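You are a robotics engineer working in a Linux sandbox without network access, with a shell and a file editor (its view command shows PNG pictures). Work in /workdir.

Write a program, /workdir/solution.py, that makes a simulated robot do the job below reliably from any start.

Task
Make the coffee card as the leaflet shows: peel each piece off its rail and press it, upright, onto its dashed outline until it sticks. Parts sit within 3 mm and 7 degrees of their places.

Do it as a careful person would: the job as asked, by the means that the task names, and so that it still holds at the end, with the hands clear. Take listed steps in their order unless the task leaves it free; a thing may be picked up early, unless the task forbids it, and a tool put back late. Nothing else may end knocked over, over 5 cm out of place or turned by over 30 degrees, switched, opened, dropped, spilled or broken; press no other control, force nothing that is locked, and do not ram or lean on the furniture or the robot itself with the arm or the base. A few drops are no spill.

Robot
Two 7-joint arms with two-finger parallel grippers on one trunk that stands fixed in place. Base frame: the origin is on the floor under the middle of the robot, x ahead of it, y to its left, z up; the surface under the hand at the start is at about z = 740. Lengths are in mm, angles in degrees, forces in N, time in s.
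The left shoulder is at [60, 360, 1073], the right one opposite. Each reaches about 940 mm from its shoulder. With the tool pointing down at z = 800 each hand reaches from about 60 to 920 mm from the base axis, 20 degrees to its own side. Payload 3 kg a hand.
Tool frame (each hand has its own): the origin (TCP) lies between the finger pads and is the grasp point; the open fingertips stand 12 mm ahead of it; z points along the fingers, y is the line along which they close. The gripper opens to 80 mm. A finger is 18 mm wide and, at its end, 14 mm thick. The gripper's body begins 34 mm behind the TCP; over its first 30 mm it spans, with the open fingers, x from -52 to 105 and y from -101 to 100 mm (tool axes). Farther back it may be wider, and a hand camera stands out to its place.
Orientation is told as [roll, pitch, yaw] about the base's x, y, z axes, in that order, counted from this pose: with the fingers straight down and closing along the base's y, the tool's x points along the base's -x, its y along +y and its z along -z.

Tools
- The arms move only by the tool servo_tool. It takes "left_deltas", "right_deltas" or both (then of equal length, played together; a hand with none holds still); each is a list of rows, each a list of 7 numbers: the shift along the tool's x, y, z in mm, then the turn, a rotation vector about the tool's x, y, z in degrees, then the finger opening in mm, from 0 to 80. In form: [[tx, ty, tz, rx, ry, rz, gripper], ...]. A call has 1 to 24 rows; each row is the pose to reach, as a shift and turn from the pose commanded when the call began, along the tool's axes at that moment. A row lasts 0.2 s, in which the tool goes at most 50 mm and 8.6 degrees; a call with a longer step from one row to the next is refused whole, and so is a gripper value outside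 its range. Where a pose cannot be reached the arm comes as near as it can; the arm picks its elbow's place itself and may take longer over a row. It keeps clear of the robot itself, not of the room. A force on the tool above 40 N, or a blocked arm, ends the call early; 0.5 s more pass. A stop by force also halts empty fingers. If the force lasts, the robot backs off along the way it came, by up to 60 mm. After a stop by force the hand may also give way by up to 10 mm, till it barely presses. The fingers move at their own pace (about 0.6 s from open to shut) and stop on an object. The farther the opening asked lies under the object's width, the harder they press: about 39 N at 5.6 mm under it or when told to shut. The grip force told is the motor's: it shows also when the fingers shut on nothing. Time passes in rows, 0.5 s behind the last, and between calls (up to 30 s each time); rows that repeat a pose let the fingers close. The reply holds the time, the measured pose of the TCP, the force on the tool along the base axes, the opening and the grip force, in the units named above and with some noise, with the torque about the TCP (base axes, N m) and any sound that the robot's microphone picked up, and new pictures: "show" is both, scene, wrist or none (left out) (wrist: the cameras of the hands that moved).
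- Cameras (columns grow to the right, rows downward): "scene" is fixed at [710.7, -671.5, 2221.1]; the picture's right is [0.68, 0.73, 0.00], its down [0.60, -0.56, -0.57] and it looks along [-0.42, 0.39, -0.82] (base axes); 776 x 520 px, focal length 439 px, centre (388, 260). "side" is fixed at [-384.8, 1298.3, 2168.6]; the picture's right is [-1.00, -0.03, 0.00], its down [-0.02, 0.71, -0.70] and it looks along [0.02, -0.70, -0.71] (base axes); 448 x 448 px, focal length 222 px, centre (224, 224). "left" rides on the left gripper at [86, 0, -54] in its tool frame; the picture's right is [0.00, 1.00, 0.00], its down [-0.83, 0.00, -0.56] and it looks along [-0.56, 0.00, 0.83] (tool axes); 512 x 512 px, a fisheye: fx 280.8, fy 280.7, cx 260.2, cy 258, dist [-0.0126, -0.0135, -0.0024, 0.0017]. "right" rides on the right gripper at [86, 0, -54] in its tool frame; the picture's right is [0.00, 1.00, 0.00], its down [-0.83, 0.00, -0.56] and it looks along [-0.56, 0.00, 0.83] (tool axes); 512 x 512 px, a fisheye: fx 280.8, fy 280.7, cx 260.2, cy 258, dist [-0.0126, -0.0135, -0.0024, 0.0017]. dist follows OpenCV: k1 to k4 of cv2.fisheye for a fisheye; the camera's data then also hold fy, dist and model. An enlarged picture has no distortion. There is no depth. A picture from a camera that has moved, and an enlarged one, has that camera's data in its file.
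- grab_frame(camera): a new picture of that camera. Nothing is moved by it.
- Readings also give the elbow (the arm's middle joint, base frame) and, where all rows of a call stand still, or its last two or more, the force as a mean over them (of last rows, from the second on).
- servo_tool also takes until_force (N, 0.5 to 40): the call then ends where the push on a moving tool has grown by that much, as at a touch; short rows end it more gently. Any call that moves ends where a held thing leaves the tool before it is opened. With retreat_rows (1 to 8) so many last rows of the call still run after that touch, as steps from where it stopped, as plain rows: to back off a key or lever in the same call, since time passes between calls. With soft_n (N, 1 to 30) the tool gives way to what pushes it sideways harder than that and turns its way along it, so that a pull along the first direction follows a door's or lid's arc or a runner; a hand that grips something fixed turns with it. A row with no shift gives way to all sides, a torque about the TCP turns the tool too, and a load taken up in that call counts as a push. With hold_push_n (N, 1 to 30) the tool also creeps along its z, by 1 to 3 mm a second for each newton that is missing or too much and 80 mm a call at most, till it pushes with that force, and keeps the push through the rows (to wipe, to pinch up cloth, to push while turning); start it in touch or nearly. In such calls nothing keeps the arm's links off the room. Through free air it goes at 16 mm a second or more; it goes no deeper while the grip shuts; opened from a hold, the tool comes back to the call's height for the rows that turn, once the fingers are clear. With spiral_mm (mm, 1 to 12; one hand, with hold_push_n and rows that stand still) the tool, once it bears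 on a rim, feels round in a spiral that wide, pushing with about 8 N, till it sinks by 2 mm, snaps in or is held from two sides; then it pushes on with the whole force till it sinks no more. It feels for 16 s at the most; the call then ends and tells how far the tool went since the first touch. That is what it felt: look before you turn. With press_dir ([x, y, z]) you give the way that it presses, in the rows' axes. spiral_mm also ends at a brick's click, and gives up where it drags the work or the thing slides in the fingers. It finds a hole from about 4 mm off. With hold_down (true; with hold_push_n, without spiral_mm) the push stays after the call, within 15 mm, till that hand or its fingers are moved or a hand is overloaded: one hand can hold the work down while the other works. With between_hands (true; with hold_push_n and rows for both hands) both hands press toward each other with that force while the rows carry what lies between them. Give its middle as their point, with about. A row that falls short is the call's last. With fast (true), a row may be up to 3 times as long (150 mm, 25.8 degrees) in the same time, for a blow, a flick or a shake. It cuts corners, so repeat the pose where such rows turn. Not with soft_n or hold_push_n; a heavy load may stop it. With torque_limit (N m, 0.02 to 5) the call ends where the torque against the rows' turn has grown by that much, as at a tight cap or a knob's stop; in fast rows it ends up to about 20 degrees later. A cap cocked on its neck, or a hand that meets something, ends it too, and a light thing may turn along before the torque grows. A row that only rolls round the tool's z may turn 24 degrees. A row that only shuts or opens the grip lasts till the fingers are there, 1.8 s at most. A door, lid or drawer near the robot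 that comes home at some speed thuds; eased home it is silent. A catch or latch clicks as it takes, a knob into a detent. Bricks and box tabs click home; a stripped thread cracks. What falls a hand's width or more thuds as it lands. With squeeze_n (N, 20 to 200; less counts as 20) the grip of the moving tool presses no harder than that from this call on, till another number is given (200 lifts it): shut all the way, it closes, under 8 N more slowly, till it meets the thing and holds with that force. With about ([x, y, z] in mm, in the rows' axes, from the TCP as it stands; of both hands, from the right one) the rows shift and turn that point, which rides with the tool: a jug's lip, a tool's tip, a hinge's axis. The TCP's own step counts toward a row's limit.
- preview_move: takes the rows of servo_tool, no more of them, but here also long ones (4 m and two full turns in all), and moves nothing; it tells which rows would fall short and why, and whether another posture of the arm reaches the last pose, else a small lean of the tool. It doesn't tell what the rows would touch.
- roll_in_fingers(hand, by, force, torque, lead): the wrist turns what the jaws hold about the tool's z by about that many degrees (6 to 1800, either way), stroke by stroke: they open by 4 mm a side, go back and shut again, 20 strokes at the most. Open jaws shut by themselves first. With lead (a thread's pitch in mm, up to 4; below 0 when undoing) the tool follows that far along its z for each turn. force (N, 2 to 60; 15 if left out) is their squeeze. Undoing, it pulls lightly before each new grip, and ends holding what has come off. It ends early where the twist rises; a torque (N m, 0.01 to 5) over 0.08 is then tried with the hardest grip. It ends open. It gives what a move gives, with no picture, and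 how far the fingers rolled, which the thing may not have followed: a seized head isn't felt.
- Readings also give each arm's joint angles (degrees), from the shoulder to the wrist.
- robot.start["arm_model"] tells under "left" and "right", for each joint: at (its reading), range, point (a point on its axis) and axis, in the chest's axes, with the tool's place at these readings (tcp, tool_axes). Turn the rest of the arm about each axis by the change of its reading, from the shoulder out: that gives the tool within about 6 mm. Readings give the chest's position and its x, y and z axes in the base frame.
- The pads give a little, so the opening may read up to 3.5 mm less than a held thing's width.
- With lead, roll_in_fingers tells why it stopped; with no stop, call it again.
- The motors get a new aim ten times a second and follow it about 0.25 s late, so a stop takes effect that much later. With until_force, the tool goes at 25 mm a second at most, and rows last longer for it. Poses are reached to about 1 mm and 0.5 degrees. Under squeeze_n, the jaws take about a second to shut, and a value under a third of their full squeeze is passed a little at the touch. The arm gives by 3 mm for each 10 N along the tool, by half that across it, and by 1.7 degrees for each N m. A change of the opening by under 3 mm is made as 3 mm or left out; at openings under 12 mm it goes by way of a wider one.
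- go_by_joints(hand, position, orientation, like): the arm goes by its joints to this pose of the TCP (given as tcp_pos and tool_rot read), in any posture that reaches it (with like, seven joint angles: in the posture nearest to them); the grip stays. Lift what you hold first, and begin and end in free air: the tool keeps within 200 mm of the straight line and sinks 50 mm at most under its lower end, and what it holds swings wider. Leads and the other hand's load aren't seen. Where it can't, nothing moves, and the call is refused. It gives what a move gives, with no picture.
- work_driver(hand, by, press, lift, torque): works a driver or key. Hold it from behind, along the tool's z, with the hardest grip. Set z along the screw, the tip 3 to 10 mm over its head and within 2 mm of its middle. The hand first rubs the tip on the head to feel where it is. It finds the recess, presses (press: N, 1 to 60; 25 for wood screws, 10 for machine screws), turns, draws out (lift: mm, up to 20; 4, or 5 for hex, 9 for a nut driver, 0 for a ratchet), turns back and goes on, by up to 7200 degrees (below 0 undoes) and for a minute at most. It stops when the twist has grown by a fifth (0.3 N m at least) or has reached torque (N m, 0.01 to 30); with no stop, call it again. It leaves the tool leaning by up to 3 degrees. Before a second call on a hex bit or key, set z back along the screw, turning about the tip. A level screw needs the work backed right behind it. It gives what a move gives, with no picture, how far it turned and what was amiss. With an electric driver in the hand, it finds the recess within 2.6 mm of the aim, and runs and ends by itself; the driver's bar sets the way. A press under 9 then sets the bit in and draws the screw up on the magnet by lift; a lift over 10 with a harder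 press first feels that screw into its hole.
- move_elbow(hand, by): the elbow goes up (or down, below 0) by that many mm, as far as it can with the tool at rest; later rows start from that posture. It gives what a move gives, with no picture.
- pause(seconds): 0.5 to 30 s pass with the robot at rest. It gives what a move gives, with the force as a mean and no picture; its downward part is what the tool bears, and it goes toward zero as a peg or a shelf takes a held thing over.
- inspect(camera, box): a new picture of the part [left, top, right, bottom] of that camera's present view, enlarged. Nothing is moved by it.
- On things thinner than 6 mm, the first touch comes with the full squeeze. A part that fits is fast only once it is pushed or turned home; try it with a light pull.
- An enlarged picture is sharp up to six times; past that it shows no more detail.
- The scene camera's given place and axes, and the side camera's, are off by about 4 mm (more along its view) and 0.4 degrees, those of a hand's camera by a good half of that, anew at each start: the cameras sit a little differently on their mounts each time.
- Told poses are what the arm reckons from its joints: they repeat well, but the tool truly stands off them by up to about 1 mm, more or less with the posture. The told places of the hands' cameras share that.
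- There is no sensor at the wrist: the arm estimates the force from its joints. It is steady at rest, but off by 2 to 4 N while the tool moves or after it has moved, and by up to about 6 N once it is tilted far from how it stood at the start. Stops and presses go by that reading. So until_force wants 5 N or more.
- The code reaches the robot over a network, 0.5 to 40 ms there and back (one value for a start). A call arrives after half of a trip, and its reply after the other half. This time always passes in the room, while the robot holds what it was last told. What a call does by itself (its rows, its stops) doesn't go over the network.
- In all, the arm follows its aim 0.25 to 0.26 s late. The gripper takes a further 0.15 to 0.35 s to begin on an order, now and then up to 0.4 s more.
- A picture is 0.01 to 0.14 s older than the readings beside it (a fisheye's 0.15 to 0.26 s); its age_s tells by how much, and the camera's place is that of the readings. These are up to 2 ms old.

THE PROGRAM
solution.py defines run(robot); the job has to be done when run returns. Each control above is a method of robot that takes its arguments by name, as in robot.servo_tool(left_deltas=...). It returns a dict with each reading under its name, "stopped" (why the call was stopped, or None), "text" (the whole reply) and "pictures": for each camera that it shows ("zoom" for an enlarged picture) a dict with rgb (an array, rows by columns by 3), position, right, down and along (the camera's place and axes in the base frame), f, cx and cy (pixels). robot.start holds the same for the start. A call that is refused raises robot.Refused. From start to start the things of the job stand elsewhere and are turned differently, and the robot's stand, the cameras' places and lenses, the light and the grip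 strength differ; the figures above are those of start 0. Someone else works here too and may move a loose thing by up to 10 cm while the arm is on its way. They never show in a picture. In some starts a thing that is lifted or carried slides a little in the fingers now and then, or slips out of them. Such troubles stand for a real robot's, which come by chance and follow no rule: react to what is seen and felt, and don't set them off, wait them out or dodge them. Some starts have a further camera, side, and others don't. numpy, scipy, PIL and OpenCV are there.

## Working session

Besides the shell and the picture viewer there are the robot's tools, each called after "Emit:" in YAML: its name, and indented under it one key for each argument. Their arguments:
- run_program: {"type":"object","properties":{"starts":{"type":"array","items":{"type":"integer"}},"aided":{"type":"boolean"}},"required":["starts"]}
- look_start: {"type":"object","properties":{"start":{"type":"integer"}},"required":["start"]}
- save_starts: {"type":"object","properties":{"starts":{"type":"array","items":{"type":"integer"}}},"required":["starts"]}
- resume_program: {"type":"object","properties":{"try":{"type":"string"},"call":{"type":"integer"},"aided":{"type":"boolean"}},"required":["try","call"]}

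Start 0 reads:
clock: 0.0
left_tcp_pos: [517.1, 242.5, 1035.8]
left_tool_rot: [0.0, 0.0, 0.1]
left_ft_force: [0.0, 0.0, 0.0]
left_torque: [0.0, 0.0, 0.0]
left_finger_gap: 80.0
left_grip_force: 0.1
left_joint angles: [8.7, -10.6, 5.6, 136.1, 1.3, 54.5, 13.5]
left_elbow: [81.1, 349.0, 1398.8]
right_tcp_pos: [478.6, -213.4, 1005.4]
right_tool_rot: [0.0, 0.1, 0.0]
right_ft_force: [0.0, 0.0, 0.0]
right_torque: [0.0, 0.0, 0.0]
right_finger_gap: 80.0
right_grip_force: 0.0
right_joint angles: [11.3, -13.0, 7.9, 143.4, 2.3, 49.6, 17.5]
right_elbow: [66.0, -347.0, 1398.9]
chest position: [0.0, 0.1, 1073.1]
chest axes: [[1.0, 0.0004, 0.0], [-0.0004, 1.0, 0.0], [0.0, 0.0, 1.0]]
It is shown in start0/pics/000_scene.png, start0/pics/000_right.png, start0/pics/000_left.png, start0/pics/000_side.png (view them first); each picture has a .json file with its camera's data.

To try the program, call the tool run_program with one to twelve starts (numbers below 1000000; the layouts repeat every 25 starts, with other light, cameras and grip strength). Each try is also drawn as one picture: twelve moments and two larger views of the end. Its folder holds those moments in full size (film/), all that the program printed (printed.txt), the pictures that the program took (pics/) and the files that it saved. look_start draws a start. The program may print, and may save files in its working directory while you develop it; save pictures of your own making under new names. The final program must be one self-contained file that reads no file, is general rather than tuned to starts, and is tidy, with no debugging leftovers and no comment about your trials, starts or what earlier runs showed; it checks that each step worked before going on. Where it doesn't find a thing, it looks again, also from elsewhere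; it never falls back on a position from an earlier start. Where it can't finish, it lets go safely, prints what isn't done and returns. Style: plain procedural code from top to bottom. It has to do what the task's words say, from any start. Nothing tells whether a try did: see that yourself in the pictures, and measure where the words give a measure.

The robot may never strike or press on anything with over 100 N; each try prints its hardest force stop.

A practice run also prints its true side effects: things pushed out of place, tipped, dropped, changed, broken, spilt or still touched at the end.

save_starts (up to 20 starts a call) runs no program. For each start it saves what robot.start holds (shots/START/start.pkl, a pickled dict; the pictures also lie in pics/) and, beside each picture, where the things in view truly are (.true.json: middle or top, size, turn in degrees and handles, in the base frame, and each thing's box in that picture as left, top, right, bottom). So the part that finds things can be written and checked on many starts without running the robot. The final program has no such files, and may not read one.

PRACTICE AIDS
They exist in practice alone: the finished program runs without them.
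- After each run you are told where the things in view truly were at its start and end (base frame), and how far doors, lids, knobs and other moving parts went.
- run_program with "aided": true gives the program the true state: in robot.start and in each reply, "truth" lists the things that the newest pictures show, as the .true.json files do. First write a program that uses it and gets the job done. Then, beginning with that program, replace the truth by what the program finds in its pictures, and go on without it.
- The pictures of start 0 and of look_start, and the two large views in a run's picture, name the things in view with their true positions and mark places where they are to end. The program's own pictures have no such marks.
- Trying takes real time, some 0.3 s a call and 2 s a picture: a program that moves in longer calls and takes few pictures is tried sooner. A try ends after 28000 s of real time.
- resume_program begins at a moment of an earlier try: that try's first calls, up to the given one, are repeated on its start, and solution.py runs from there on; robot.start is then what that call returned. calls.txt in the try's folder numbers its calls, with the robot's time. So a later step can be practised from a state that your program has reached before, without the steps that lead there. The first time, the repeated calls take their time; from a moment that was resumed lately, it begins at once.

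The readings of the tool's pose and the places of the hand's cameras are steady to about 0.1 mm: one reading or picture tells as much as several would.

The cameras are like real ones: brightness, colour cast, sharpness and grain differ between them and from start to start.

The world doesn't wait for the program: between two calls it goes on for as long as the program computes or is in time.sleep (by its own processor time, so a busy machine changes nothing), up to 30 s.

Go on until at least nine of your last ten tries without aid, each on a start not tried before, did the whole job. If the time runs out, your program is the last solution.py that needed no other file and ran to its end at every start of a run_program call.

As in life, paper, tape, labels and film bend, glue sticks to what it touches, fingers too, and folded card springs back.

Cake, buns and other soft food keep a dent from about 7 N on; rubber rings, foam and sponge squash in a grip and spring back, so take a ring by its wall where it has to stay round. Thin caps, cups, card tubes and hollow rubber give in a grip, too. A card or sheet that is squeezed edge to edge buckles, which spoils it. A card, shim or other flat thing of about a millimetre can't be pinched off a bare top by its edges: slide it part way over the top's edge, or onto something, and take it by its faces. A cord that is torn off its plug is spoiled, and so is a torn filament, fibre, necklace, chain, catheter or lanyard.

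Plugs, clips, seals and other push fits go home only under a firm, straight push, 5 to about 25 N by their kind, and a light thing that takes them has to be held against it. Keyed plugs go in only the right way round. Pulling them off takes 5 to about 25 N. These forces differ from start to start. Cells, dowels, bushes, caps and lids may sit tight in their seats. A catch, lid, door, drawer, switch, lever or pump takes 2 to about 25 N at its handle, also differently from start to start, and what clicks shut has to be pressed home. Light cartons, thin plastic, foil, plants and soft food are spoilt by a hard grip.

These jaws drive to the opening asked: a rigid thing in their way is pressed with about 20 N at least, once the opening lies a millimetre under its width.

```bash
cd /workdir; ls -laR . | head -50; cat start0/pics/*.json
```

```text
.:
total 16
drwxr-xr-x  4 agent agent 4096 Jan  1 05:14 .
drwxr-xr-x 22 root  root  4096 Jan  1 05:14 ..
drwxr-xr-x  2 agent agent 4096 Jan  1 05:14 pics
drwxr-xr-x  3 agent agent 4096 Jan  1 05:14 start0

./pics:
total 8
drwxr-xr-x 2 agent agent 4096 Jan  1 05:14 .
drwxr-xr-x 4 agent agent 4096 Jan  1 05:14 ..

./start0:
total 12
drwxr-xr-x 3 agent agent 4096 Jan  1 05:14 .
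drwxr-xr-x 4 agent agent 4096 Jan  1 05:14 ..
drwxr-xr-x 2 agent agent 4096 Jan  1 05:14 pics

./start0/pics:
total 1612
drwxr-xr-x 2 agent agent   4096 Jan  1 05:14 .
drwxr-xr-x 3 agent agent   4096 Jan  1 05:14 ..
-rw-r--r-- 1 agent agent    271 Jan  1  1970 000_left.json
-rw-r--r-- 1 agent agent 344849 Jan  1  1970 000_left.png
-rw-r--r-- 1 agent agent    272 Jan  1  1970 000_right.json
-rw-r--r-- 1 agent agent 362278 Jan  1  1970 000_right.png
-rw-r--r-- 1 agent agent    196 Jan  1  1970 000_scene.json
-rw-r--r-- 1 agent agent 605312 Jan  1  1970 000_scene.png
-rw-r--r-- 1 agent agent    199 Jan  1  1970 000_side.json
-rw-r--r-- 1 agent agent 303703 Jan  1  1970 000_side.png
{"position": [430.4, 242.2, 1090.2], "right": [-0.0028, 1.0, 0.0003], "down": [0.8268, 0.0022, 0.5625], "along": [0.5625, 0.0018, -0.8268], "f": 280.8, "cx": 260.2, "cy": 258.0, "fy": 280.7, "dist": [-0.0126, -0.0135, -0.0024, 0.0017], "model": "fisheye", "age_s": 0.166}{"position": [392.9, -213.1, 1060.9], "right": [-0.0017, 1.0, 0.0005], "down": [0.8273, 0.0012, 0.5618], "along": [0.5618, 0.0013, -0.8273], "f": 280.8, "cx": 260.2, "cy": 258.0, "fy": 280.7, "dist": [-0.0126, -0.0135, -0.0024, 0.0017], "model": "fisheye", "age_s": 0.164}{"position": [710.7, -671.5, 2221.1], "right": [0.6792, 0.7339, 0.0], "down": [0.6028, -0.5579, -0.5704], "along": [-0.4186, 0.3874, -0.8214], "f": 438.6, "cx": 388.0, "cy": 260.0, "age_s": 0.024}{"position": [-384.8, 1298.3, 2168.6], "right": [-0.9994, -0.0348, 0.0], "down": [-0.0249, 0.7135, -0.7002], "along": [0.0244, -0.6998, -0.7139], "f": 221.8, "cx": 224.0, "cy": 224.0, "age_s": 0.025}
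```

View /workdir/start0/pics/000_scene.png

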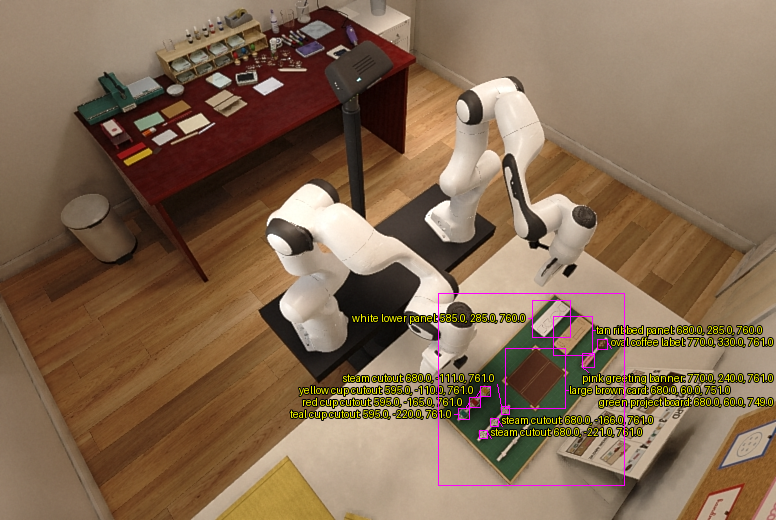

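View /workdir/start0/pics/000_right.png

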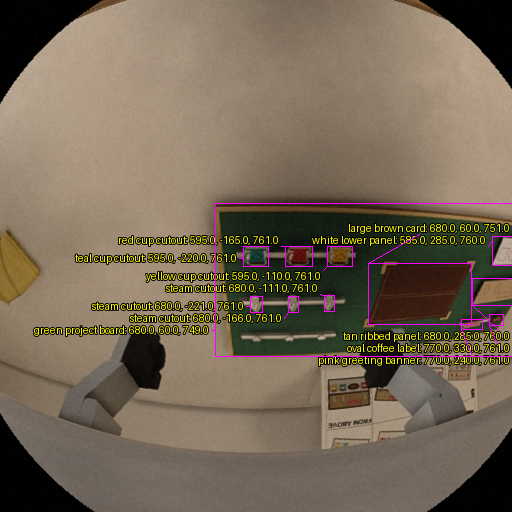

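View /workdir/start0/pics/000_left.png

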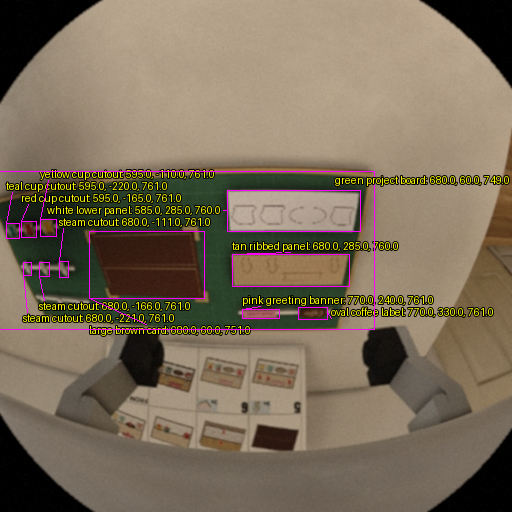

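View /workdir/start0/pics/000_side.png

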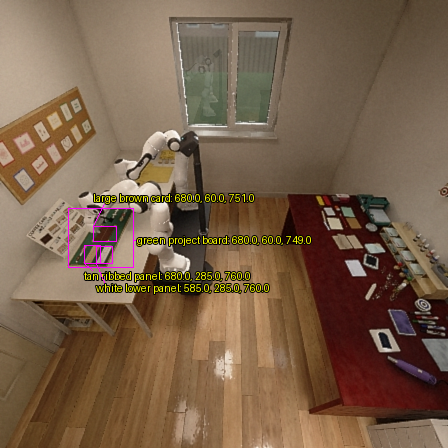

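Emit:
save_starts:
  starts: [0,1,2,3,4,5,6,7,8,9,10,11,12]

```text
shots/0: start.pkl, pics/000_scene.true.json, pics/000_right.true.json, pics/000_left.true.json, pics/000_side.true.json
shots/1: start.pkl, pics/000_scene.true.json, pics/000_right.true.json, pics/000_left.true.json, pics/000_side.true.json
shots/2: start.pkl, pics/000_scene.true.json, pics/000_right.true.json, pics/000_left.true.json, pics/000_side.true.json
shots/3: start.pkl, pics/000_scene.true.json, pics/000_right.true.json, pics/000_left.true.json, pics/000_side.true.json
shots/4: start.pkl, pics/000_scene.true.json, pics/000_right.true.json, pics/000_left.true.json, pics/000_side.true.json
shots/5: start.pkl, pics/000_scene.true.json, pics/000_right.true.json, pics/000_left.true.json, pics/000_side.true.json
shots/6: start.pkl, pics/000_scene.true.json, pics/000_right.true.json, pics/000_left.true.json, pics/000_side.true.json
shots/7: start.pkl, pics/000_scene.true.json, pics/000_right.true.json, pics/000_left.true.json, pics/000_side.true.json
shots/8: start.pkl, pics/000_scene.true.json, pics/000_right.true.json, pics/000_left.true.json, pics/000_side.true.json
shots/9: start.pkl, pics/000_scene.true.json, pics/000_right.true.json, pics/000_left.true.json, pics/000_side.true.json
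shots/10: start.pkl, pics/000_scene.true.json, pics/000_right.true.json, pics/000_left.true.json, pics/000_side.true.json
shots/11: start.pkl, pics/000_scene.true.json, pics/000_right.true.json, pics/000_left.true.json, pics/000_side.true.json
shots/12: start.pkl, pics/000_scene.true.json, pics/000_right.true.json, pics/000_left.true.json, pics/000_side.true.json
```

```bash
cd /workdir; ls -R shots/0; cat shots/0/pics/000_scene.true.json; echo; python3 -c "
import pickle
d=pickle.load(open('shots/0/start.pkl','rb'))
for k,v in d.items():
    if k=='pictures':
        for c,p in v.items(): print(c,{a:(b if a!='rgb' else b.shape) for a,b in p.items()})
    else: print(k,':',v)
"; nproc; free -g; python3 -c "import cv2,scipy,numpy,sys;print(cv2.__version__,scipy.__version__,numpy.__version__,sys.version)"
```

```text
shots/0:
pics
start.pkl

shots/0/pics:
000_left.json
000_left.png
000_left.true.json
000_right.json
000_right.png
000_right.true.json
000_scene.json
000_scene.png
000_scene.true.json
000_side.json
000_side.png
000_side.true.json
{"time_s": 0.0, "things": [{"name": "tan ribbed panel", "centre": [680.0, 285.0, 760.0], "size": [168.0, 56.0, 2.0], "yaw": -90.0, "tilt": 0, "foot_top_z": [759.0, 761.0], "box": [553, 316, 592, 355]}, {"name": "white lower panel", "centre": [585.0, 285.0, 760.0], "size": [168.0, 56.0, 2.0], "yaw": -90.0, "tilt": 0, "foot_top_z": [759.0, 761.0], "box": [532, 300, 570, 337]}, {"name": "red cup cutout", "centre": [595.0, -165.0, 761.0], "size": [32.0, 28.0, 3.0], "yaw": -90.0, "tilt": 0, "foot_top_z": [759.0, 762.0], "box": [469, 397, 480, 407]}, {"name": "steam cutout", "centre": [680.0, -166.0, 761.0], "size": [15.0, 29.0, 3.0], "yaw": -90.0, "tilt": 0, "foot_top_z": [759.0, 762.0], "box": [490, 418, 498, 426]}, {"name": "teal cup cutout",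 "centre": [595.0, -220.0, 761.0], "size": [32.0, 28.0, 3.0], "yaw": -90.0, "tilt": 0, "foot_top_z": [759.0, 762.0], "box": [458, 408, 469, 419]}, {"name": "steam cutout", "centre": [680.0, -221.0, 761.0], "size": [15.0, 29.0, 3.0], "yaw": -90.0, "tilt": 0, "foot_top_z": [759.0, 762.0], "box": [479, 430, 487, 438]}, {"name": "yellow cup cutout", "centre": [595.0, -110.0, 761.0], "size": [32.0, 28.0, 3.0], "yaw": -90.0, "tilt": 0, "foot_top_z": [759.0, 762.0], "box": [480, 386, 490, 396]}, {"name": "steam cutout", "centre": [680.0, -111.0, 761.0], "size": [15.0, 29.0, 3.0], "yaw": -90.0, "tilt": 0, "foot_top_z": [759.0, 762.0], "box": [501, 406, 509, 414]}, {"name": "oval coffee label", "centre": [770.0, 330.0, 761.0], "size": [50.0, 26.0, 3.0], "yaw": -90.0, "tilt": 0, "foot_top_z": [759.0, 762.0], "box": [597, 339, 607, 349]}, {"name": "pink greeting banner", "centre": [770.0, 240.0, 761.0], "size": [60.0, 16.0, 3.0], "yaw": -90.0, "tilt": 0, "foot_top_z": [759.0, 762.0], "box": [582, 353, 594, 367]}, {"name": "large brown card", "centre": [680.0, 60.0, 751.0], "size": [178.0, 127.0, 1.0], "yaw": -90.0, "tilt": 0, "foot_top_z": [751.0, 752.0], "box": [505, 348, 565, 408]}, {"name": "green project board", "centre": [680.0, 60.0, 749.0], "size": [660.0, 300.0, 19.0], "yaw": -90.0, "tilt": 0, "foot_top_z": [740.0, 759.0], "box": [438, 293, 624, 485]}]}
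stopped : None
text : clock: 0.0
left_tcp_pos: [517.1, 242.5, 1035.8]
left_tool_rot: [0.0, 0.0, 0.1]
left_ft_force: [0.0, 0.0, 0.0]
left_torque: [0.0, 0.0, 0.0]
left_finger_gap: 80.0
left_grip_force: 0.1
left_joint angles: [8.7, -10.6, 5.6, 136.1, 1.3, 54.5, 13.5]
left_elbow: [81.1, 349.0, 1398.8]
right_tcp_pos: [478.6, -213.4, 1005.4]
right_tool_rot: [0.0, 0.1, 0.0]
right_ft_force: [0.0, 0.0, 0.0]
right_torque: [0.0, 0.0, 0.0]
right_finger_gap: 80.0
right_grip_force: 0.0
right_joint angles: [11.3, -13.0, 7.9, 143.4, 2.3, 49.6, 17.5]
right_elbow: [66.0, -347.0, 1398.9]
chest position: [0.0, 0.1, 1073.1]
chest axes: [[1.0, 0.0004, 0.0], [-0.0004, 1.0, 0.0], [0.0, 0.0, 1.0]]
clock : 0.0
left_tcp_pos : [517.1, 242.5, 1035.8]
left_tool_rot : [0.0, 0.0, 0.1]
left_ft_force : [0.0, 0.0, 0.0]
left_torque : [0.0, 0.0, 0.0]
left_finger_gap : 80.0
left_grip_force : 0.1
left_joint angles : [8.7, -10.6, 5.6, 136.1, 1.3, 54.5, 13.5]
left_elbow : [81.1, 349.0, 1398.8]
right_tcp_pos : [478.6, -213.4, 1005.4]
right_tool_rot : [0.0, 0.1, 0.0]
right_ft_force : [0.0, 0.0, 0.0]
right_torque : [0.0, 0.0, 0.0]
right_finger_gap : 80.0
right_grip_force : 0.0
right_joint angles : [11.3, -13.0, 7.9, 143.4, 2.3, 49.6, 17.5]
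right_elbow : [66.0, -347.0, 1398.9]
chest position : [0.0, 0.1, 1073.1]
chest axes : [[1.0, 0.0004, 0.0], [-0.0004, 1.0, 0.0], [0.0, 0.0, 1.0]]
scene {'position': array([ 710.7, -671.5, 2221.1]), 'right': array([0.6792, 0.7339, 0.    ]), 'down': array([ 0.6028, -0.5579, -0.5704]), 'along': array([-0.4186,  0.3874, -0.8214]), 'f': 438.6, 'cx': 388.0, 'cy': 260.0, 'age_s': 0.024, 'rgb': (520, 776, 3)}
right {'position': array([ 392.9, -213.1, 1060.9]), 'right': array([-1.7e-03,  1.0e+00,  5.0e-04]), 'down': array([0.8273, 0.0012, 0.5618]), 'along': array([ 0.5618,  0.0013, -0.8273]), 'f': 280.8, 'cx': 260.2, 'cy': 258.0, 'fy': 280.7, 'dist': array([-0.0126, -0.0135, -0.0024,  0.0017]), 'model': 'fisheye', 'age_s': 0.164, 'rgb': (512, 512, 3)}
left {'position': array([ 430.4,  242.2, 1090.2]), 'right': array([-2.8e-03,  1.0e+00,  3.0e-04]), 'down': array([0.8268, 0.0022, 0.5625]), 'along': array([ 0.5625,  0.0018, -0.8268]), 'f': 280.8, 'cx': 260.2, 'cy': 258.0, 'fy': 280.7, 'dist': array([-0.0126, -0.0135, -0.0024,  0.0017]), 'model': 'fisheye', 'age_s': 0.166, 'rgb': (512, 512, 3)}
side {'position': array([-384.8, 1298.3, 2168.6]), 'right': array([-0.9994, -0.0348,  0.    ]), 'down': array([-0.0249,  0.7135, -0.7002]), 'along': array([ 0.0244, -0.6998, -0.7139]), 'f': 221.8, 'cx': 224.0, 'cy': 224.0, 'age_s': 0.025, 'rgb': (448, 448, 3)}
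arm_model : {'left': {'at': [8.68, -10.59, 5.61, 136.06, 1.26, 54.47, 13.5], 'range': [[-164.0, 164.0], [-99.0, 99.0], [-164.0, 164.0], [6.0, 174.0], [-164.0, 164.0], [-33.0, 179.0], [-209.0, 119.0]], 'point': [[60.0, 360.0, 0.0], [60.0, 360.0, 0.0], [2.6, 368.8, 310.6], [81.2, 348.6, 325.7], [431.3, 262.9, 169.8], [431.3, 262.9, 169.8], [516.9, 242.4, 62.8]], 'axis': [[0.0, 0.0, -1.0], [0.1509, 0.9885, 0.0], [0.1816, -0.0277, -0.983], [0.2452, 0.9693, 0.018], [-0.7916, 0.1895, 0.5809], [0.2329, 0.9725, 0.0001], [-0.0003, 0.0, 1.0]], 'slides': [False, False, False, False, False, False, False], 'tcp': [517.0, 242.4, -37.2], 'tool_axes': [[-1.0, -0.0006, -0.0003], [-0.0006, 1.0, 0.0], [0.0003, 0.0, -1.0]]}, 'right': {'at': [11.34, -12.99, 7.88, 143.39, 2.33, 49.56, 17.5], 'range': [[-164.0, 164.0], [-99.0, 99.0], [-164.0, 164.0], [6.0, 174.0], [-164.0, 164.0], [-33.0, 179.0], [-209.0, 119.0]], 'point': [[60.0, -360.0, 0.0], [60.0, -360.0, 0.0], [-9.7, -374.0, 307.9], [66.2, -347.2, 326.3], [394.7, -240.1, 139.6], [394.7, -240.1, 139.6], [478.6, -213.6, 32.6]], 'axis': [[0.0, 0.0, 1.0], [-0.1966, 0.9805, 0.0], [-0.2205, -0.0442, 0.9744], [-0.3257, 0.945, -0.0308], [0.7253, 0.2288, -0.6493], [-0.3007, 0.9537, 0.0002], [-0.0009, -0.0001, -1.0]], 'slides': [False, False, False, False, False, False, False], 'tcp': [478.5, -213.6, -67.4], 'tool_axes': [[-1.0, 0.0, 0.0009], [0.0, 1.0, -0.0001], [-0.0009, -0.0001, -1.0]]}}
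2
               total        used        free      shared  buff/cache   available
Mem:               3           0           3           0           0           3
Swap:              0           0           0
4.12.0 1.16.1 2.3.5 3.13.15 (main, Aug  5 2026, 12:25:43) [GCC 15.3.0]
```

Emit:
save_starts:
  starts: [13,14,15,16,17,18,19,20,21,22,23,24]

```text
shots/13: start.pkl, pics/000_scene.true.json, pics/000_right.true.json, pics/000_left.true.json, pics/000_side.true.json
shots/14: start.pkl, pics/000_scene.true.json, pics/000_right.true.json, pics/000_left.true.json, pics/000_side.true.json
shots/15: start.pkl, pics/000_scene.true.json, pics/000_right.true.json, pics/000_left.true.json, pics/000_side.true.json
shots/16: start.pkl, pics/000_scene.true.json, pics/000_right.true.json, pics/000_left.true.json, pics/000_side.true.json
shots/17: start.pkl, pics/000_scene.true.json, pics/000_right.true.json, pics/000_left.true.json, pics/000_side.true.json
shots/18: start.pkl, pics/000_scene.true.json, pics/000_right.true.json, pics/000_left.true.json, pics/000_side.true.json
shots/19: start.pkl, pics/000_scene.true.json, pics/000_right.true.json, pics/000_left.true.json, pics/000_side.true.json
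shots/20: start.pkl, pics/000_scene.true.json, pics/000_right.true.json, pics/000_left.true.json, pics/000_side.true.json
shots/21: start.pkl, pics/000_scene.true.json, pics/000_right.true.json, pics/000_left.true.json, pics/000_side.true.json
shots/22: start.pkl, pics/000_scene.true.json, pics/000_right.true.json, pics/000_left.true.json, pics/000_side.true.json
shots/23: start.pkl, pics/000_scene.true.json, pics/000_right.true.json, pics/000_left.true.json, pics/000_side.true.json
shots/24: start.pkl, pics/000_scene.true.json, pics/000_right.true.json, pics/000_left.true.json, pics/000_side.true.json
```

```bash
cd /workdir; python3 -c "
import pickle,json
for s in range(25):
    d=pickle.load(open(f'shots/{s}/start.pkl','rb'))
    print('==',s,d['left_tcp_pos'],d['left_tool_rot'],d['right_tcp_pos'],d['right_tool_rot'],d['chest position'],[k for k in d if isinstance(d[k],dict) and 'rgb' in d[k]], d['scene']['position'])
    T=json.load(open(f'shots/{s}/pics/000_scene.true.json'))['things']
    for t in T: print('   ',t['name'],t['centre'],t['size'],t['yaw'])
" | head -150
```

```text
Traceback (most recent call last):
  File "<string>", line 5, in <module>
    print('==',s,d['left_tcp_pos'],d['left_tool_rot'],d['right_tcp_pos'],d['right_tool_rot'],d['chest position'],[k for k in d if isinstance(d[k],dict) and 'rgb' in d[k]], d['scene']['position'])
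                                                                                                                                                                            ~^^^^^^^^^
KeyError: 'scene'
```

```bash
cd /workdir; python3 -c "
import pickle,json
for s in range(25):
    d=pickle.load(open(f'shots/{s}/start.pkl','rb'))
    P=d['pictures']
    print('==',s,d['left_tcp_pos'],d['left_tool_rot'],d['right_tcp_pos'],d['right_tool_rot'],d['chest position'],list(P), P['scene']['position'], P['left']['f'],P['left']['rgb'].shape)
    T=json.load(open(f'shots/{s}/pics/000_scene.true.json'))['things']
    if s<6:
      for t in T: print('   ',t['name'],t['centre'],t['size'],t['yaw'])
    else:
      for t in T[-2:]: print('   ',t['name'],t['centre'],t['size'],t['yaw'], len(T))
" | head -190
```

```text
== 0 [517.1, 242.5, 1035.8] [0.0, 0.0, 0.1] [478.6, -213.4, 1005.4] [0.0, 0.1, 0.0] [0.0, 0.1, 1073.1] ['scene', 'right', 'left', 'side'] [ 710.7 -671.5 2221.1] 280.8 (512, 512, 3)
    tan ribbed panel [680.0, 285.0, 760.0] [168.0, 56.0, 2.0] -90.0
    white lower panel [585.0, 285.0, 760.0] [168.0, 56.0, 2.0] -90.0
    red cup cutout [595.0, -165.0, 761.0] [32.0, 28.0, 3.0] -90.0
    steam cutout [680.0, -166.0, 761.0] [15.0, 29.0, 3.0] -90.0
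    teal cup cutout [595.0, -220.0, 761.0] [32.0, 28.0, 3.0] -90.0
    steam cutout [680.0, -221.0, 761.0] [15.0, 29.0, 3.0] -90.0
    yellow cup cutout [595.0, -110.0, 761.0] [32.0, 28.0, 3.0] -90.0
    steam cutout [680.0, -111.0, 761.0] [15.0, 29.0, 3.0] -90.0
    oval coffee label [770.0, 330.0, 761.0] [50.0, 26.0, 3.0] -90.0
    pink greeting banner [770.0, 240.0, 761.0] [60.0, 16.0, 3.0] -90.0
    large brown card [680.0, 60.0, 751.0] [178.0, 127.0, 1.0] -90.0
    green project board [680.0, 60.0, 749.0] [660.0, 300.0, 19.0] -90.0
== 1 [464.7, 356.1, 1022.2] [0.0, -0.1, 0.0] [619.5, -188.1, 1046.8] [0.0, 0.1, 0.1] [0.0, -0.0, 1073.1] ['scene', 'right', 'left', 'side'] [ 679.5 1007.8 1924.4] 280.8 (512, 512, 3)
    tan ribbed panel [680.0, 385.0, 760.0] [168.0, 56.0, 2.0] -90.0
    white lower panel [585.0, 385.0, 760.0] [168.0, 56.0, 2.0] -90.0
    red cup cutout [595.0, -65.0, 761.0] [32.0, 28.0, 3.0] -90.0
    steam cutout [680.0, -66.0, 761.0] [15.0, 29.0, 3.0] -90.0
    small heart cutout [760.0, -65.0, 761.0] [13.0, 12.0, 3.0] -90.0
    teal cup cutout [595.0, -120.0, 761.0] [32.0, 28.0, 3.0] -90.0
    steam cutout [680.0, -121.0, 761.0] [15.0, 29.0, 3.0] -90.0
    small heart cutout [760.0, -120.0, 761.0] [13.0, 12.0, 3.0] -90.0
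    yellow cup cutout [595.0, -10.0, 761.0] [32.0, 28.0, 3.0] -90.0
    steam cutout [680.0, -11.0, 761.0] [15.0, 29.0, 3.0] -90.0
    oval coffee label [770.0, 430.0, 761.0] [50.0, 26.0, 3.0] -90.0
    pink greeting banner [770.0, 340.0, 761.0] [60.0, 16.0, 3.0] -90.0
    large brown card [680.0, 160.0, 751.0] [178.0, 127.0, 1.0] -90.0
    green project board [680.0, 160.0, 749.0] [660.0, 300.0, 19.0] -90.0
== 2 [461.1, 249.4, 1023.2] [0.0, 0.0, 0.1] [487.3, -229.8, 1007.1] [0.1, -0.1, 0.1] [0.0, -0.0, 1073.0] ['scene', 'right', 'left', 'side'] [ 784.  -788.7 2076.2] 280.8 (512, 512, 3)
    tan ribbed panel [680.0, 285.0, 760.0] [168.0, 56.0, 2.0] -90.0
    white lower panel [585.0, 285.0, 760.0] [168.0, 56.0, 2.0] -90.0
    red cup cutout [595.0, -165.0, 761.0] [32.0, 28.0, 3.0] -90.0
    steam cutout [680.0, -166.0, 761.0] [15.0, 29.0, 3.0] -90.0
    teal cup cutout [595.0, -220.0, 761.0] [32.0, 28.0, 3.0] -90.0
    steam cutout [680.0, -221.0, 761.0] [15.0, 29.0, 3.0] -90.0
    yellow cup cutout [595.0, -110.0, 761.0] [32.0, 28.0, 3.0] -90.0
    steam cutout [680.0, -111.0, 761.0] [15.0, 29.0, 3.0] -90.0
    oval coffee label [770.0, 330.0, 761.0] [50.0, 26.0, 3.0] -90.0
    pink greeting banner [770.0, 240.0, 761.0] [60.0, 16.0, 3.0] -90.0
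    large brown card [680.0, 60.0, 751.0] [178.0, 127.0, 1.0] -90.0
    green project board [680.0, 60.0, 749.0] [660.0, 300.0, 19.0] -90.0
== 3 [568.3, 194.9, 1042.0] [0.0, 0.0, 0.1] [610.8, -256.0, 1081.1] [0.0, 0.0, 0.0] [-0.1, -0.1, 1073.0] ['scene', 'right', 'left', 'side'] [ 516.1  740.  2256.2] 280.8 (512, 512, 3)
    tan ribbed panel [730.0, 235.0, 760.0] [168.0, 56.0, 2.0] -90.0
    white lower panel [635.0, 235.0, 760.0] [168.0, 56.0, 2.0] -90.0
    red cup cutout [645.0, -215.0, 761.0] [32.0, 28.0, 3.0] -90.0
    steam cutout [730.0, -215.0, 761.0] [15.0, 29.0, 3.0] -90.0
    teal cup cutout [645.0, -270.0, 761.0] [32.0, 28.0, 3.0] -90.0
    steam cutout [730.0, -270.0, 761.0] [15.0, 29.0, 3.0] -90.0
    yellow cup cutout [645.0, -160.0, 761.0] [32.0, 28.0, 3.0] -90.0
    steam cutout [730.0, -160.0, 761.0] [15.0, 29.0, 3.0] -90.0
    oval coffee label [820.0, 280.0, 761.0] [50.0, 26.0, 3.0] -90.0
    pink greeting banner [820.0, 190.0, 761.0] [60.0, 16.0, 3.0] -90.0
    large brown card [730.0, 10.0, 751.0] [178.0, 127.0, 1.0] -90.0
    green project board [730.0, 10.0, 749.0] [660.0, 300.0, 19.0] -90.0
== 4 [563.9, 264.6, 1005.1] [0.0, 0.0, 0.0] [533.1, -249.5, 1047.0] [0.0, 0.0, 0.0] [-0.0, -0.0, 1072.9] ['scene', 'right', 'left', 'side'] [ 833.1  490.3 2137.9] 280.8 (512, 512, 3)
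    tan ribbed panel [730.0, 285.0, 760.0] [168.0, 56.0, 2.0] -90.0
    white lower panel [635.0, 285.0, 760.0] [168.0, 56.0, 2.0] -90.0
    red cup cutout [645.0, -165.0, 761.0] [32.0, 28.0, 3.0] -90.0
    steam cutout [730.0, -166.0, 761.0] [15.0, 29.0, 3.0] -90.0
    teal cup cutout [645.0, -220.0, 761.0] [32.0, 28.0, 3.0] -90.0
    steam cutout [730.0, -221.0, 761.0] [15.0, 29.0, 3.0] -90.0
    small heart cutout [810.0, -220.0, 761.0] [13.0, 12.0, 3.0] -90.0
    yellow cup cutout [645.0, -110.0, 761.0] [32.0, 28.0, 3.0] -90.0
    steam cutout [730.0, -111.0, 761.0] [15.0, 29.0, 3.0] -90.0
    oval coffee label [820.0, 330.0, 761.0] [50.0, 26.0, 3.0] -90.0
    pink greeting banner [820.0, 240.0, 761.0] [60.0, 16.0, 3.0] -90.0
    large brown card [730.0, 60.0, 751.0] [178.0, 127.0, 1.0] -90.0
    green project board [730.0, 60.0, 749.0] [660.0, 300.0, 19.0] -90.0
== 5 [595.6, 206.0, 1091.1] [0.0, 0.0, 0.1] [549.4, -179.1, 1053.3] [-0.1, 0.0, 0.1] [0.0, 0.1, 1072.9] ['scene', 'right', 'left', 'side'] [ -84.9 1657.1 1372.5] 280.8 (512, 512, 3)
    tan ribbed panel [680.0, 285.0, 760.0] [168.0, 56.0, 2.0] -90.0
    white lower panel [585.0, 285.0, 760.0] [168.0, 56.0, 2.0] -90.0
    red cup cutout [595.0, -165.0, 761.0] [32.0, 28.0, 3.0] -90.0
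    steam cutout [680.0, -166.0, 761.0] [15.0, 29.0, 3.0] -90.0
    teal cup cutout [595.0, -220.0, 761.0] [32.0, 28.0, 3.0] -90.0
    steam cutout [680.0, -221.0, 761.0] [15.0, 29.0, 3.0] -90.0
    yellow cup cutout [595.0, -110.0, 761.0] [32.0, 28.0, 3.0] -90.0
    steam cutout [680.0, -111.0, 761.0] [15.0, 29.0, 3.0] -90.0
    oval coffee label [770.0, 330.0, 761.0] [50.0, 26.0, 3.0] -90.0
    pink greeting banner [770.0, 240.0, 761.0] [60.0, 16.0, 3.0] -90.0
    large brown card [680.0, 60.0, 751.0] [178.0, 127.0, 1.0] -90.0
    green project board [680.0, 60.0, 749.0] [660.0, 300.0, 19.0] -90.0
== 6 [495.8, 264.4, 1005.2] [0.1, 0.0, 0.0] [500.2, -245.5, 1008.8] [0.0, 0.1, -0.1] [-0.0, -0.1, 1072.9] ['scene', 'right', 'left', 'side'] [ 283.5  942.4 2261.6] 280.8 (512, 512, 3)
    green project board [680.0, 60.0, 749.0] [660.0, 300.0, 19.0] -90.0 12
    large brown card [680.0, 60.0, 751.0] [178.0, 127.0, 1.0] -90.0 12
== 7 [582.1, 369.5, 1060.3] [0.0, 0.0, 0.0] [562.7, -181.8, 1080.8] [0.0, 0.0, 0.0] [0.1, 0.1, 1072.9] ['scene', 'right', 'left', 'side'] [-199.5 1599.6 1824.7] 280.8 (512, 512, 3)
    large brown card [730.0, 160.0, 751.0] [178.0, 127.0, 1.0] -90.0 12
    green project board [730.0, 160.0, 749.0] [660.0, 300.0, 19.0] -90.0 12
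== 8 [612.7, 303.2, 985.5] [0.0, 0.1, 0.1] [629.5, -193.5, 1029.8] [0.0, 0.0, 0.2] [-0.0, -0.1, 1073.1] ['scene', 'right', 'left', 'side'] [ 690.7  858.4 1976.2] 280.8 (512, 512, 3)
    large brown card [680.0, 60.0, 751.0] [178.0, 127.0, 1.0] -90.0 16
    coffee card leaflet [957.0, 72.0, 873.0] [420.0, 193.0, 265.0] -89.0 16
== 9 [548.7, 334.4, 999.2] [0.0, 0.0, 0.0] [652.8, -152.7, 1004.3] [0.0, 0.0, 0.1] [-0.1, 0.1, 1073.0] ['scene', 'right', 'left', 'side'] [ 338.7  952.5 2274.5] 280.8 (512, 512, 3)
    green project board [680.0, 110.0, 749.0] [660.0, 300.0, 19.0] -90.0 15
    large brown card [680.0, 110.0, 751.0] [178.0, 127.0, 1.0] -90.0 15
== 10 [554.6, 360.4, 991.7] [0.0, 0.0, 0.1] [539.8, -157.7, 991.0] [0.0, 0.0, 0.0] [-0.2, -0.1, 1073.1] ['scene', 'right', 'left', 'side'] [ 801.8  877.3 1865.4] 280.8 (512, 512, 3)
    green project board [680.0, 110.0, 749.0] [660.0, 300.0, 19.0] -90.0 15
    large brown card [680.0, 110.0, 751.0] [178.0, 127.0, 1.0] -90.0 15
== 11 [485.8, 230.4, 1003.2] [0.0, 0.0, 0.0] [648.5, -250.9, 986.1] [0.0, 0.0, 0.1] [-0.1, -0.0, 1073.0] ['scene', 'right', 'left', 'side'] [ 483.1  624.  2287.1] 280.8 (512, 512, 3)
    green project board [680.0, 10.0, 749.0] [660.0, 300.0, 19.0] -90.0 16
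    coffee card leaflet [953.0, 36.0, 873.0] [420.0, 193.0, 265.0] -88.0 16
== 12 [506.2, 268.1, 1006.9] [0.0, 0.0, 0.0] [534.7, -202.7, 1085.4] [0.0, -0.1, 0.0] [-0.0, -0.2, 1073.0] ['scene', 'right', 'left', 'side'] [ 409.3 1607.7 2001. ] 280.8 (512, 512, 3)
    green project board [730.0, 60.0, 749.0] [660.0, 300.0, 19.0] -90.0 12
    large brown card [730.0, 60.0, 751.0] [178.0, 127.0, 1.0] -90.0 12
== 13 [484.9, 190.3, 988.9] [0.0, 0.0, -0.1] [536.8, -248.6, 1032.0] [0.0, 0.0, 0.1] [0.1, -0.2, 1073.1] ['scene', 'right', 'left', 'side'] [ 623.8 1357.  2186.7] 280.8 (512, 512, 3)
    large brown card [680.0, 60.0, 751.0] [178.0, 127.0, 1.0] -90.0 12
    green project board [680.0, 60.0, 749.0] [660.0, 300.0, 19.0] -90.0 12
== 14 [626.3, 283.0, 1020.5] [0.0, 0.0, 0.1] [498.7, -218.2, 1069.9] [0.0, 0.0, 0.1] [0.0, -0.0, 1072.9] ['scene', 'right', 'left', 'side'] [-158.9 1723.6 2141.3] 280.8 (512, 512, 3)
    large brown card [730.0, 60.0, 751.0] [178.0, 127.0, 1.0] -90.0 15
    green project board [730.0, 60.0, 749.0] [660.0, 300.0, 19.0] -90.0 15
== 15 [486.7, 177.9, 1054.6] [0.0, 0.0, -0.1] [592.0, -212.7, 1023.9] [0.0, 0.0, 0.0] [0.0, -0.2, 1072.8] ['scene', 'right', 'left', 'side'] [ 488.9  782.5 2271.6] 280.8 (512, 512, 3)
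    large brown card [730.0, 60.0, 751.0] [178.0, 127.0, 1.0] -90.0 12
    green project board [730.0, 60.0, 749.0] [660.0, 300.0, 19.0] -90.0 12
== 16 [543.5, 339.2, 988.7] [0.0, 0.0, 0.0] [607.1, -162.0, 1057.9] [0.0, 0.0, 0.1] [0.0, -0.0, 1073.0] ['scene', 'right', 'left', 'side'] [ 719.8 1306.8 2163.8] 280.8 (512, 512, 3)
    green project board [680.0, 110.0, 749.0] [660.0, 300.0, 19.0] -90.0 15
    large brown card [680.0, 110.0, 751.0] [178.0, 127.0, 1.0] -90.0 15
== 17 [509.9, 325.8, 1039.1] [0.0, 0.0, 0.1] [524.4, -141.9, 1030.1] [0.0, 0.1, 0.1] [-0.2, -0.0, 1073.0] ['scene', 'right', 'left', 'side'] [ 692.6  941.6 1931.8] 280.8 (512, 512, 3)
    large brown card [680.0, 110.0, 751.0] [178.0, 127.0, 1.0] -90.0 12
    green project board [680.0, 110.0, 749.0] [660.0, 300.0, 19.0] -90.0 12
== 18 [476.6, 281.4, 987.6] [0.0, 0.0, 0.1] [527.1, -150.3, 1048.7] [0.0, -0.1, 0.0] [-0.1, -0.1, 1073.1] ['scene', 'right', 'left', 'side'] [ 416.5 1962.1 2279.6] 280.8 (512, 512, 3)
    large brown card [680.0, 110.0, 751.0] [178.0, 127.0, 1.0] -90.0 12
    green project board [680.0, 110.0, 749.0] [660.0, 300.0, 19.0] -90.0 12
== 19 [618.2, 160.5, 1012.3] [0.0, 0.0, 0.0] [602.4, -333.4, 1046.1] [0.0, 0.0, 0.0] [0.2, -0.0, 1073.2] ['scene', 'right', 'left', 'side'] [-259.3 1714.  2073.1] 280.8 (512, 512, 3)
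    green project board [680.0, 10.0, 749.0] [660.0, 300.0, 19.0] -90.0 16
    coffee card leaflet [955.0, 21.0, 873.0] [420.0, 193.0, 265.0] -89.0 16
== 20 [611.1, 261.6, 1015.1] [0.0, -0.1, 0.1] [642.2, -270.5, 1043.2] [0.0, 0.1, 0.1] [0.1, 0.0, 1073.1] ['scene', 'right', 'left', 'side'] [ 762.4  489.1 2131. ] 280.8 (512, 512, 3)
    large brown card [680.0, 60.0, 751.0] [178.0, 127.0, 1.0] -90.0 15
    green project board [680.0, 60.0, 749.0] [660.0, 300.0, 19.0] -90.0 15
== 21 [570.4, 222.2, 1049.7] [0.0, 0.0, 0.0] [615.8, -286.5, 1083.7] [0.0, 0.0, 0.1] [0.0, -0.1, 1073.2] ['scene', 'right', 'left', 'side'] [ 835.9  279.8 2148.8] 280.8 (512, 512, 3)
    large brown card [680.0, 60.0, 751.0] [178.0, 127.0, 1.0] -90.0 13
    green project board [680.0, 60.0, 749.0] [660.0, 300.0, 19.0] -90.0 13
== 22 [552.4, 184.6, 1072.3] [0.0, 0.0, 0.1] [598.9, -333.9, 1009.7] [0.0, 0.0, 0.0] [-0.0, -0.1, 1073.1] ['scene', 'right', 'left', 'side'] [-168.7 1658.2 1188. ] 280.8 (512, 512, 3)
    large brown card [680.0, 10.0, 751.0] [178.0, 127.0, 1.0] -90.0 15
    green project board [680.0, 10.0, 749.0] [660.0, 300.0, 19.0] -90.0 15
== 23 [503.3, 230.5, 1058.0] [0.0, 0.0, 0.0] [509.7, -234.1, 1023.4] [0.0, 0.1, 0.0] [0.0, 0.1, 1073.1] ['scene', 'right', 'left', 'side'] [ 577.5 -998.7 2178.9] 280.8 (512, 512, 3)
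    large brown card [730.0, 10.0, 751.0] [178.0, 127.0, 1.0] -90.0 12
    green project board [730.0, 10.0, 749.0] [660.0, 300.0, 19.0] -90.0 12
== 24 [428.9, 309.6, 1005.7] [0.0, 0.0, 0.0] [410.1, -592.5, 998.6] [0.0, 0.0, 0.0] [0.0, -0.0, 1073.0] ['scene', 'right', 'left', 'side'] [ 630.5 1094.2 1898.6] 280.8 (512, 512, 3)
    large brown card [680.0, 160.0, 751.0] [178.0, 127.0, 1.0] -90.0 13
    green project board [680.0, 160.0, 749.0] [660.0, 300.0, 19.0] -90.0 13
```

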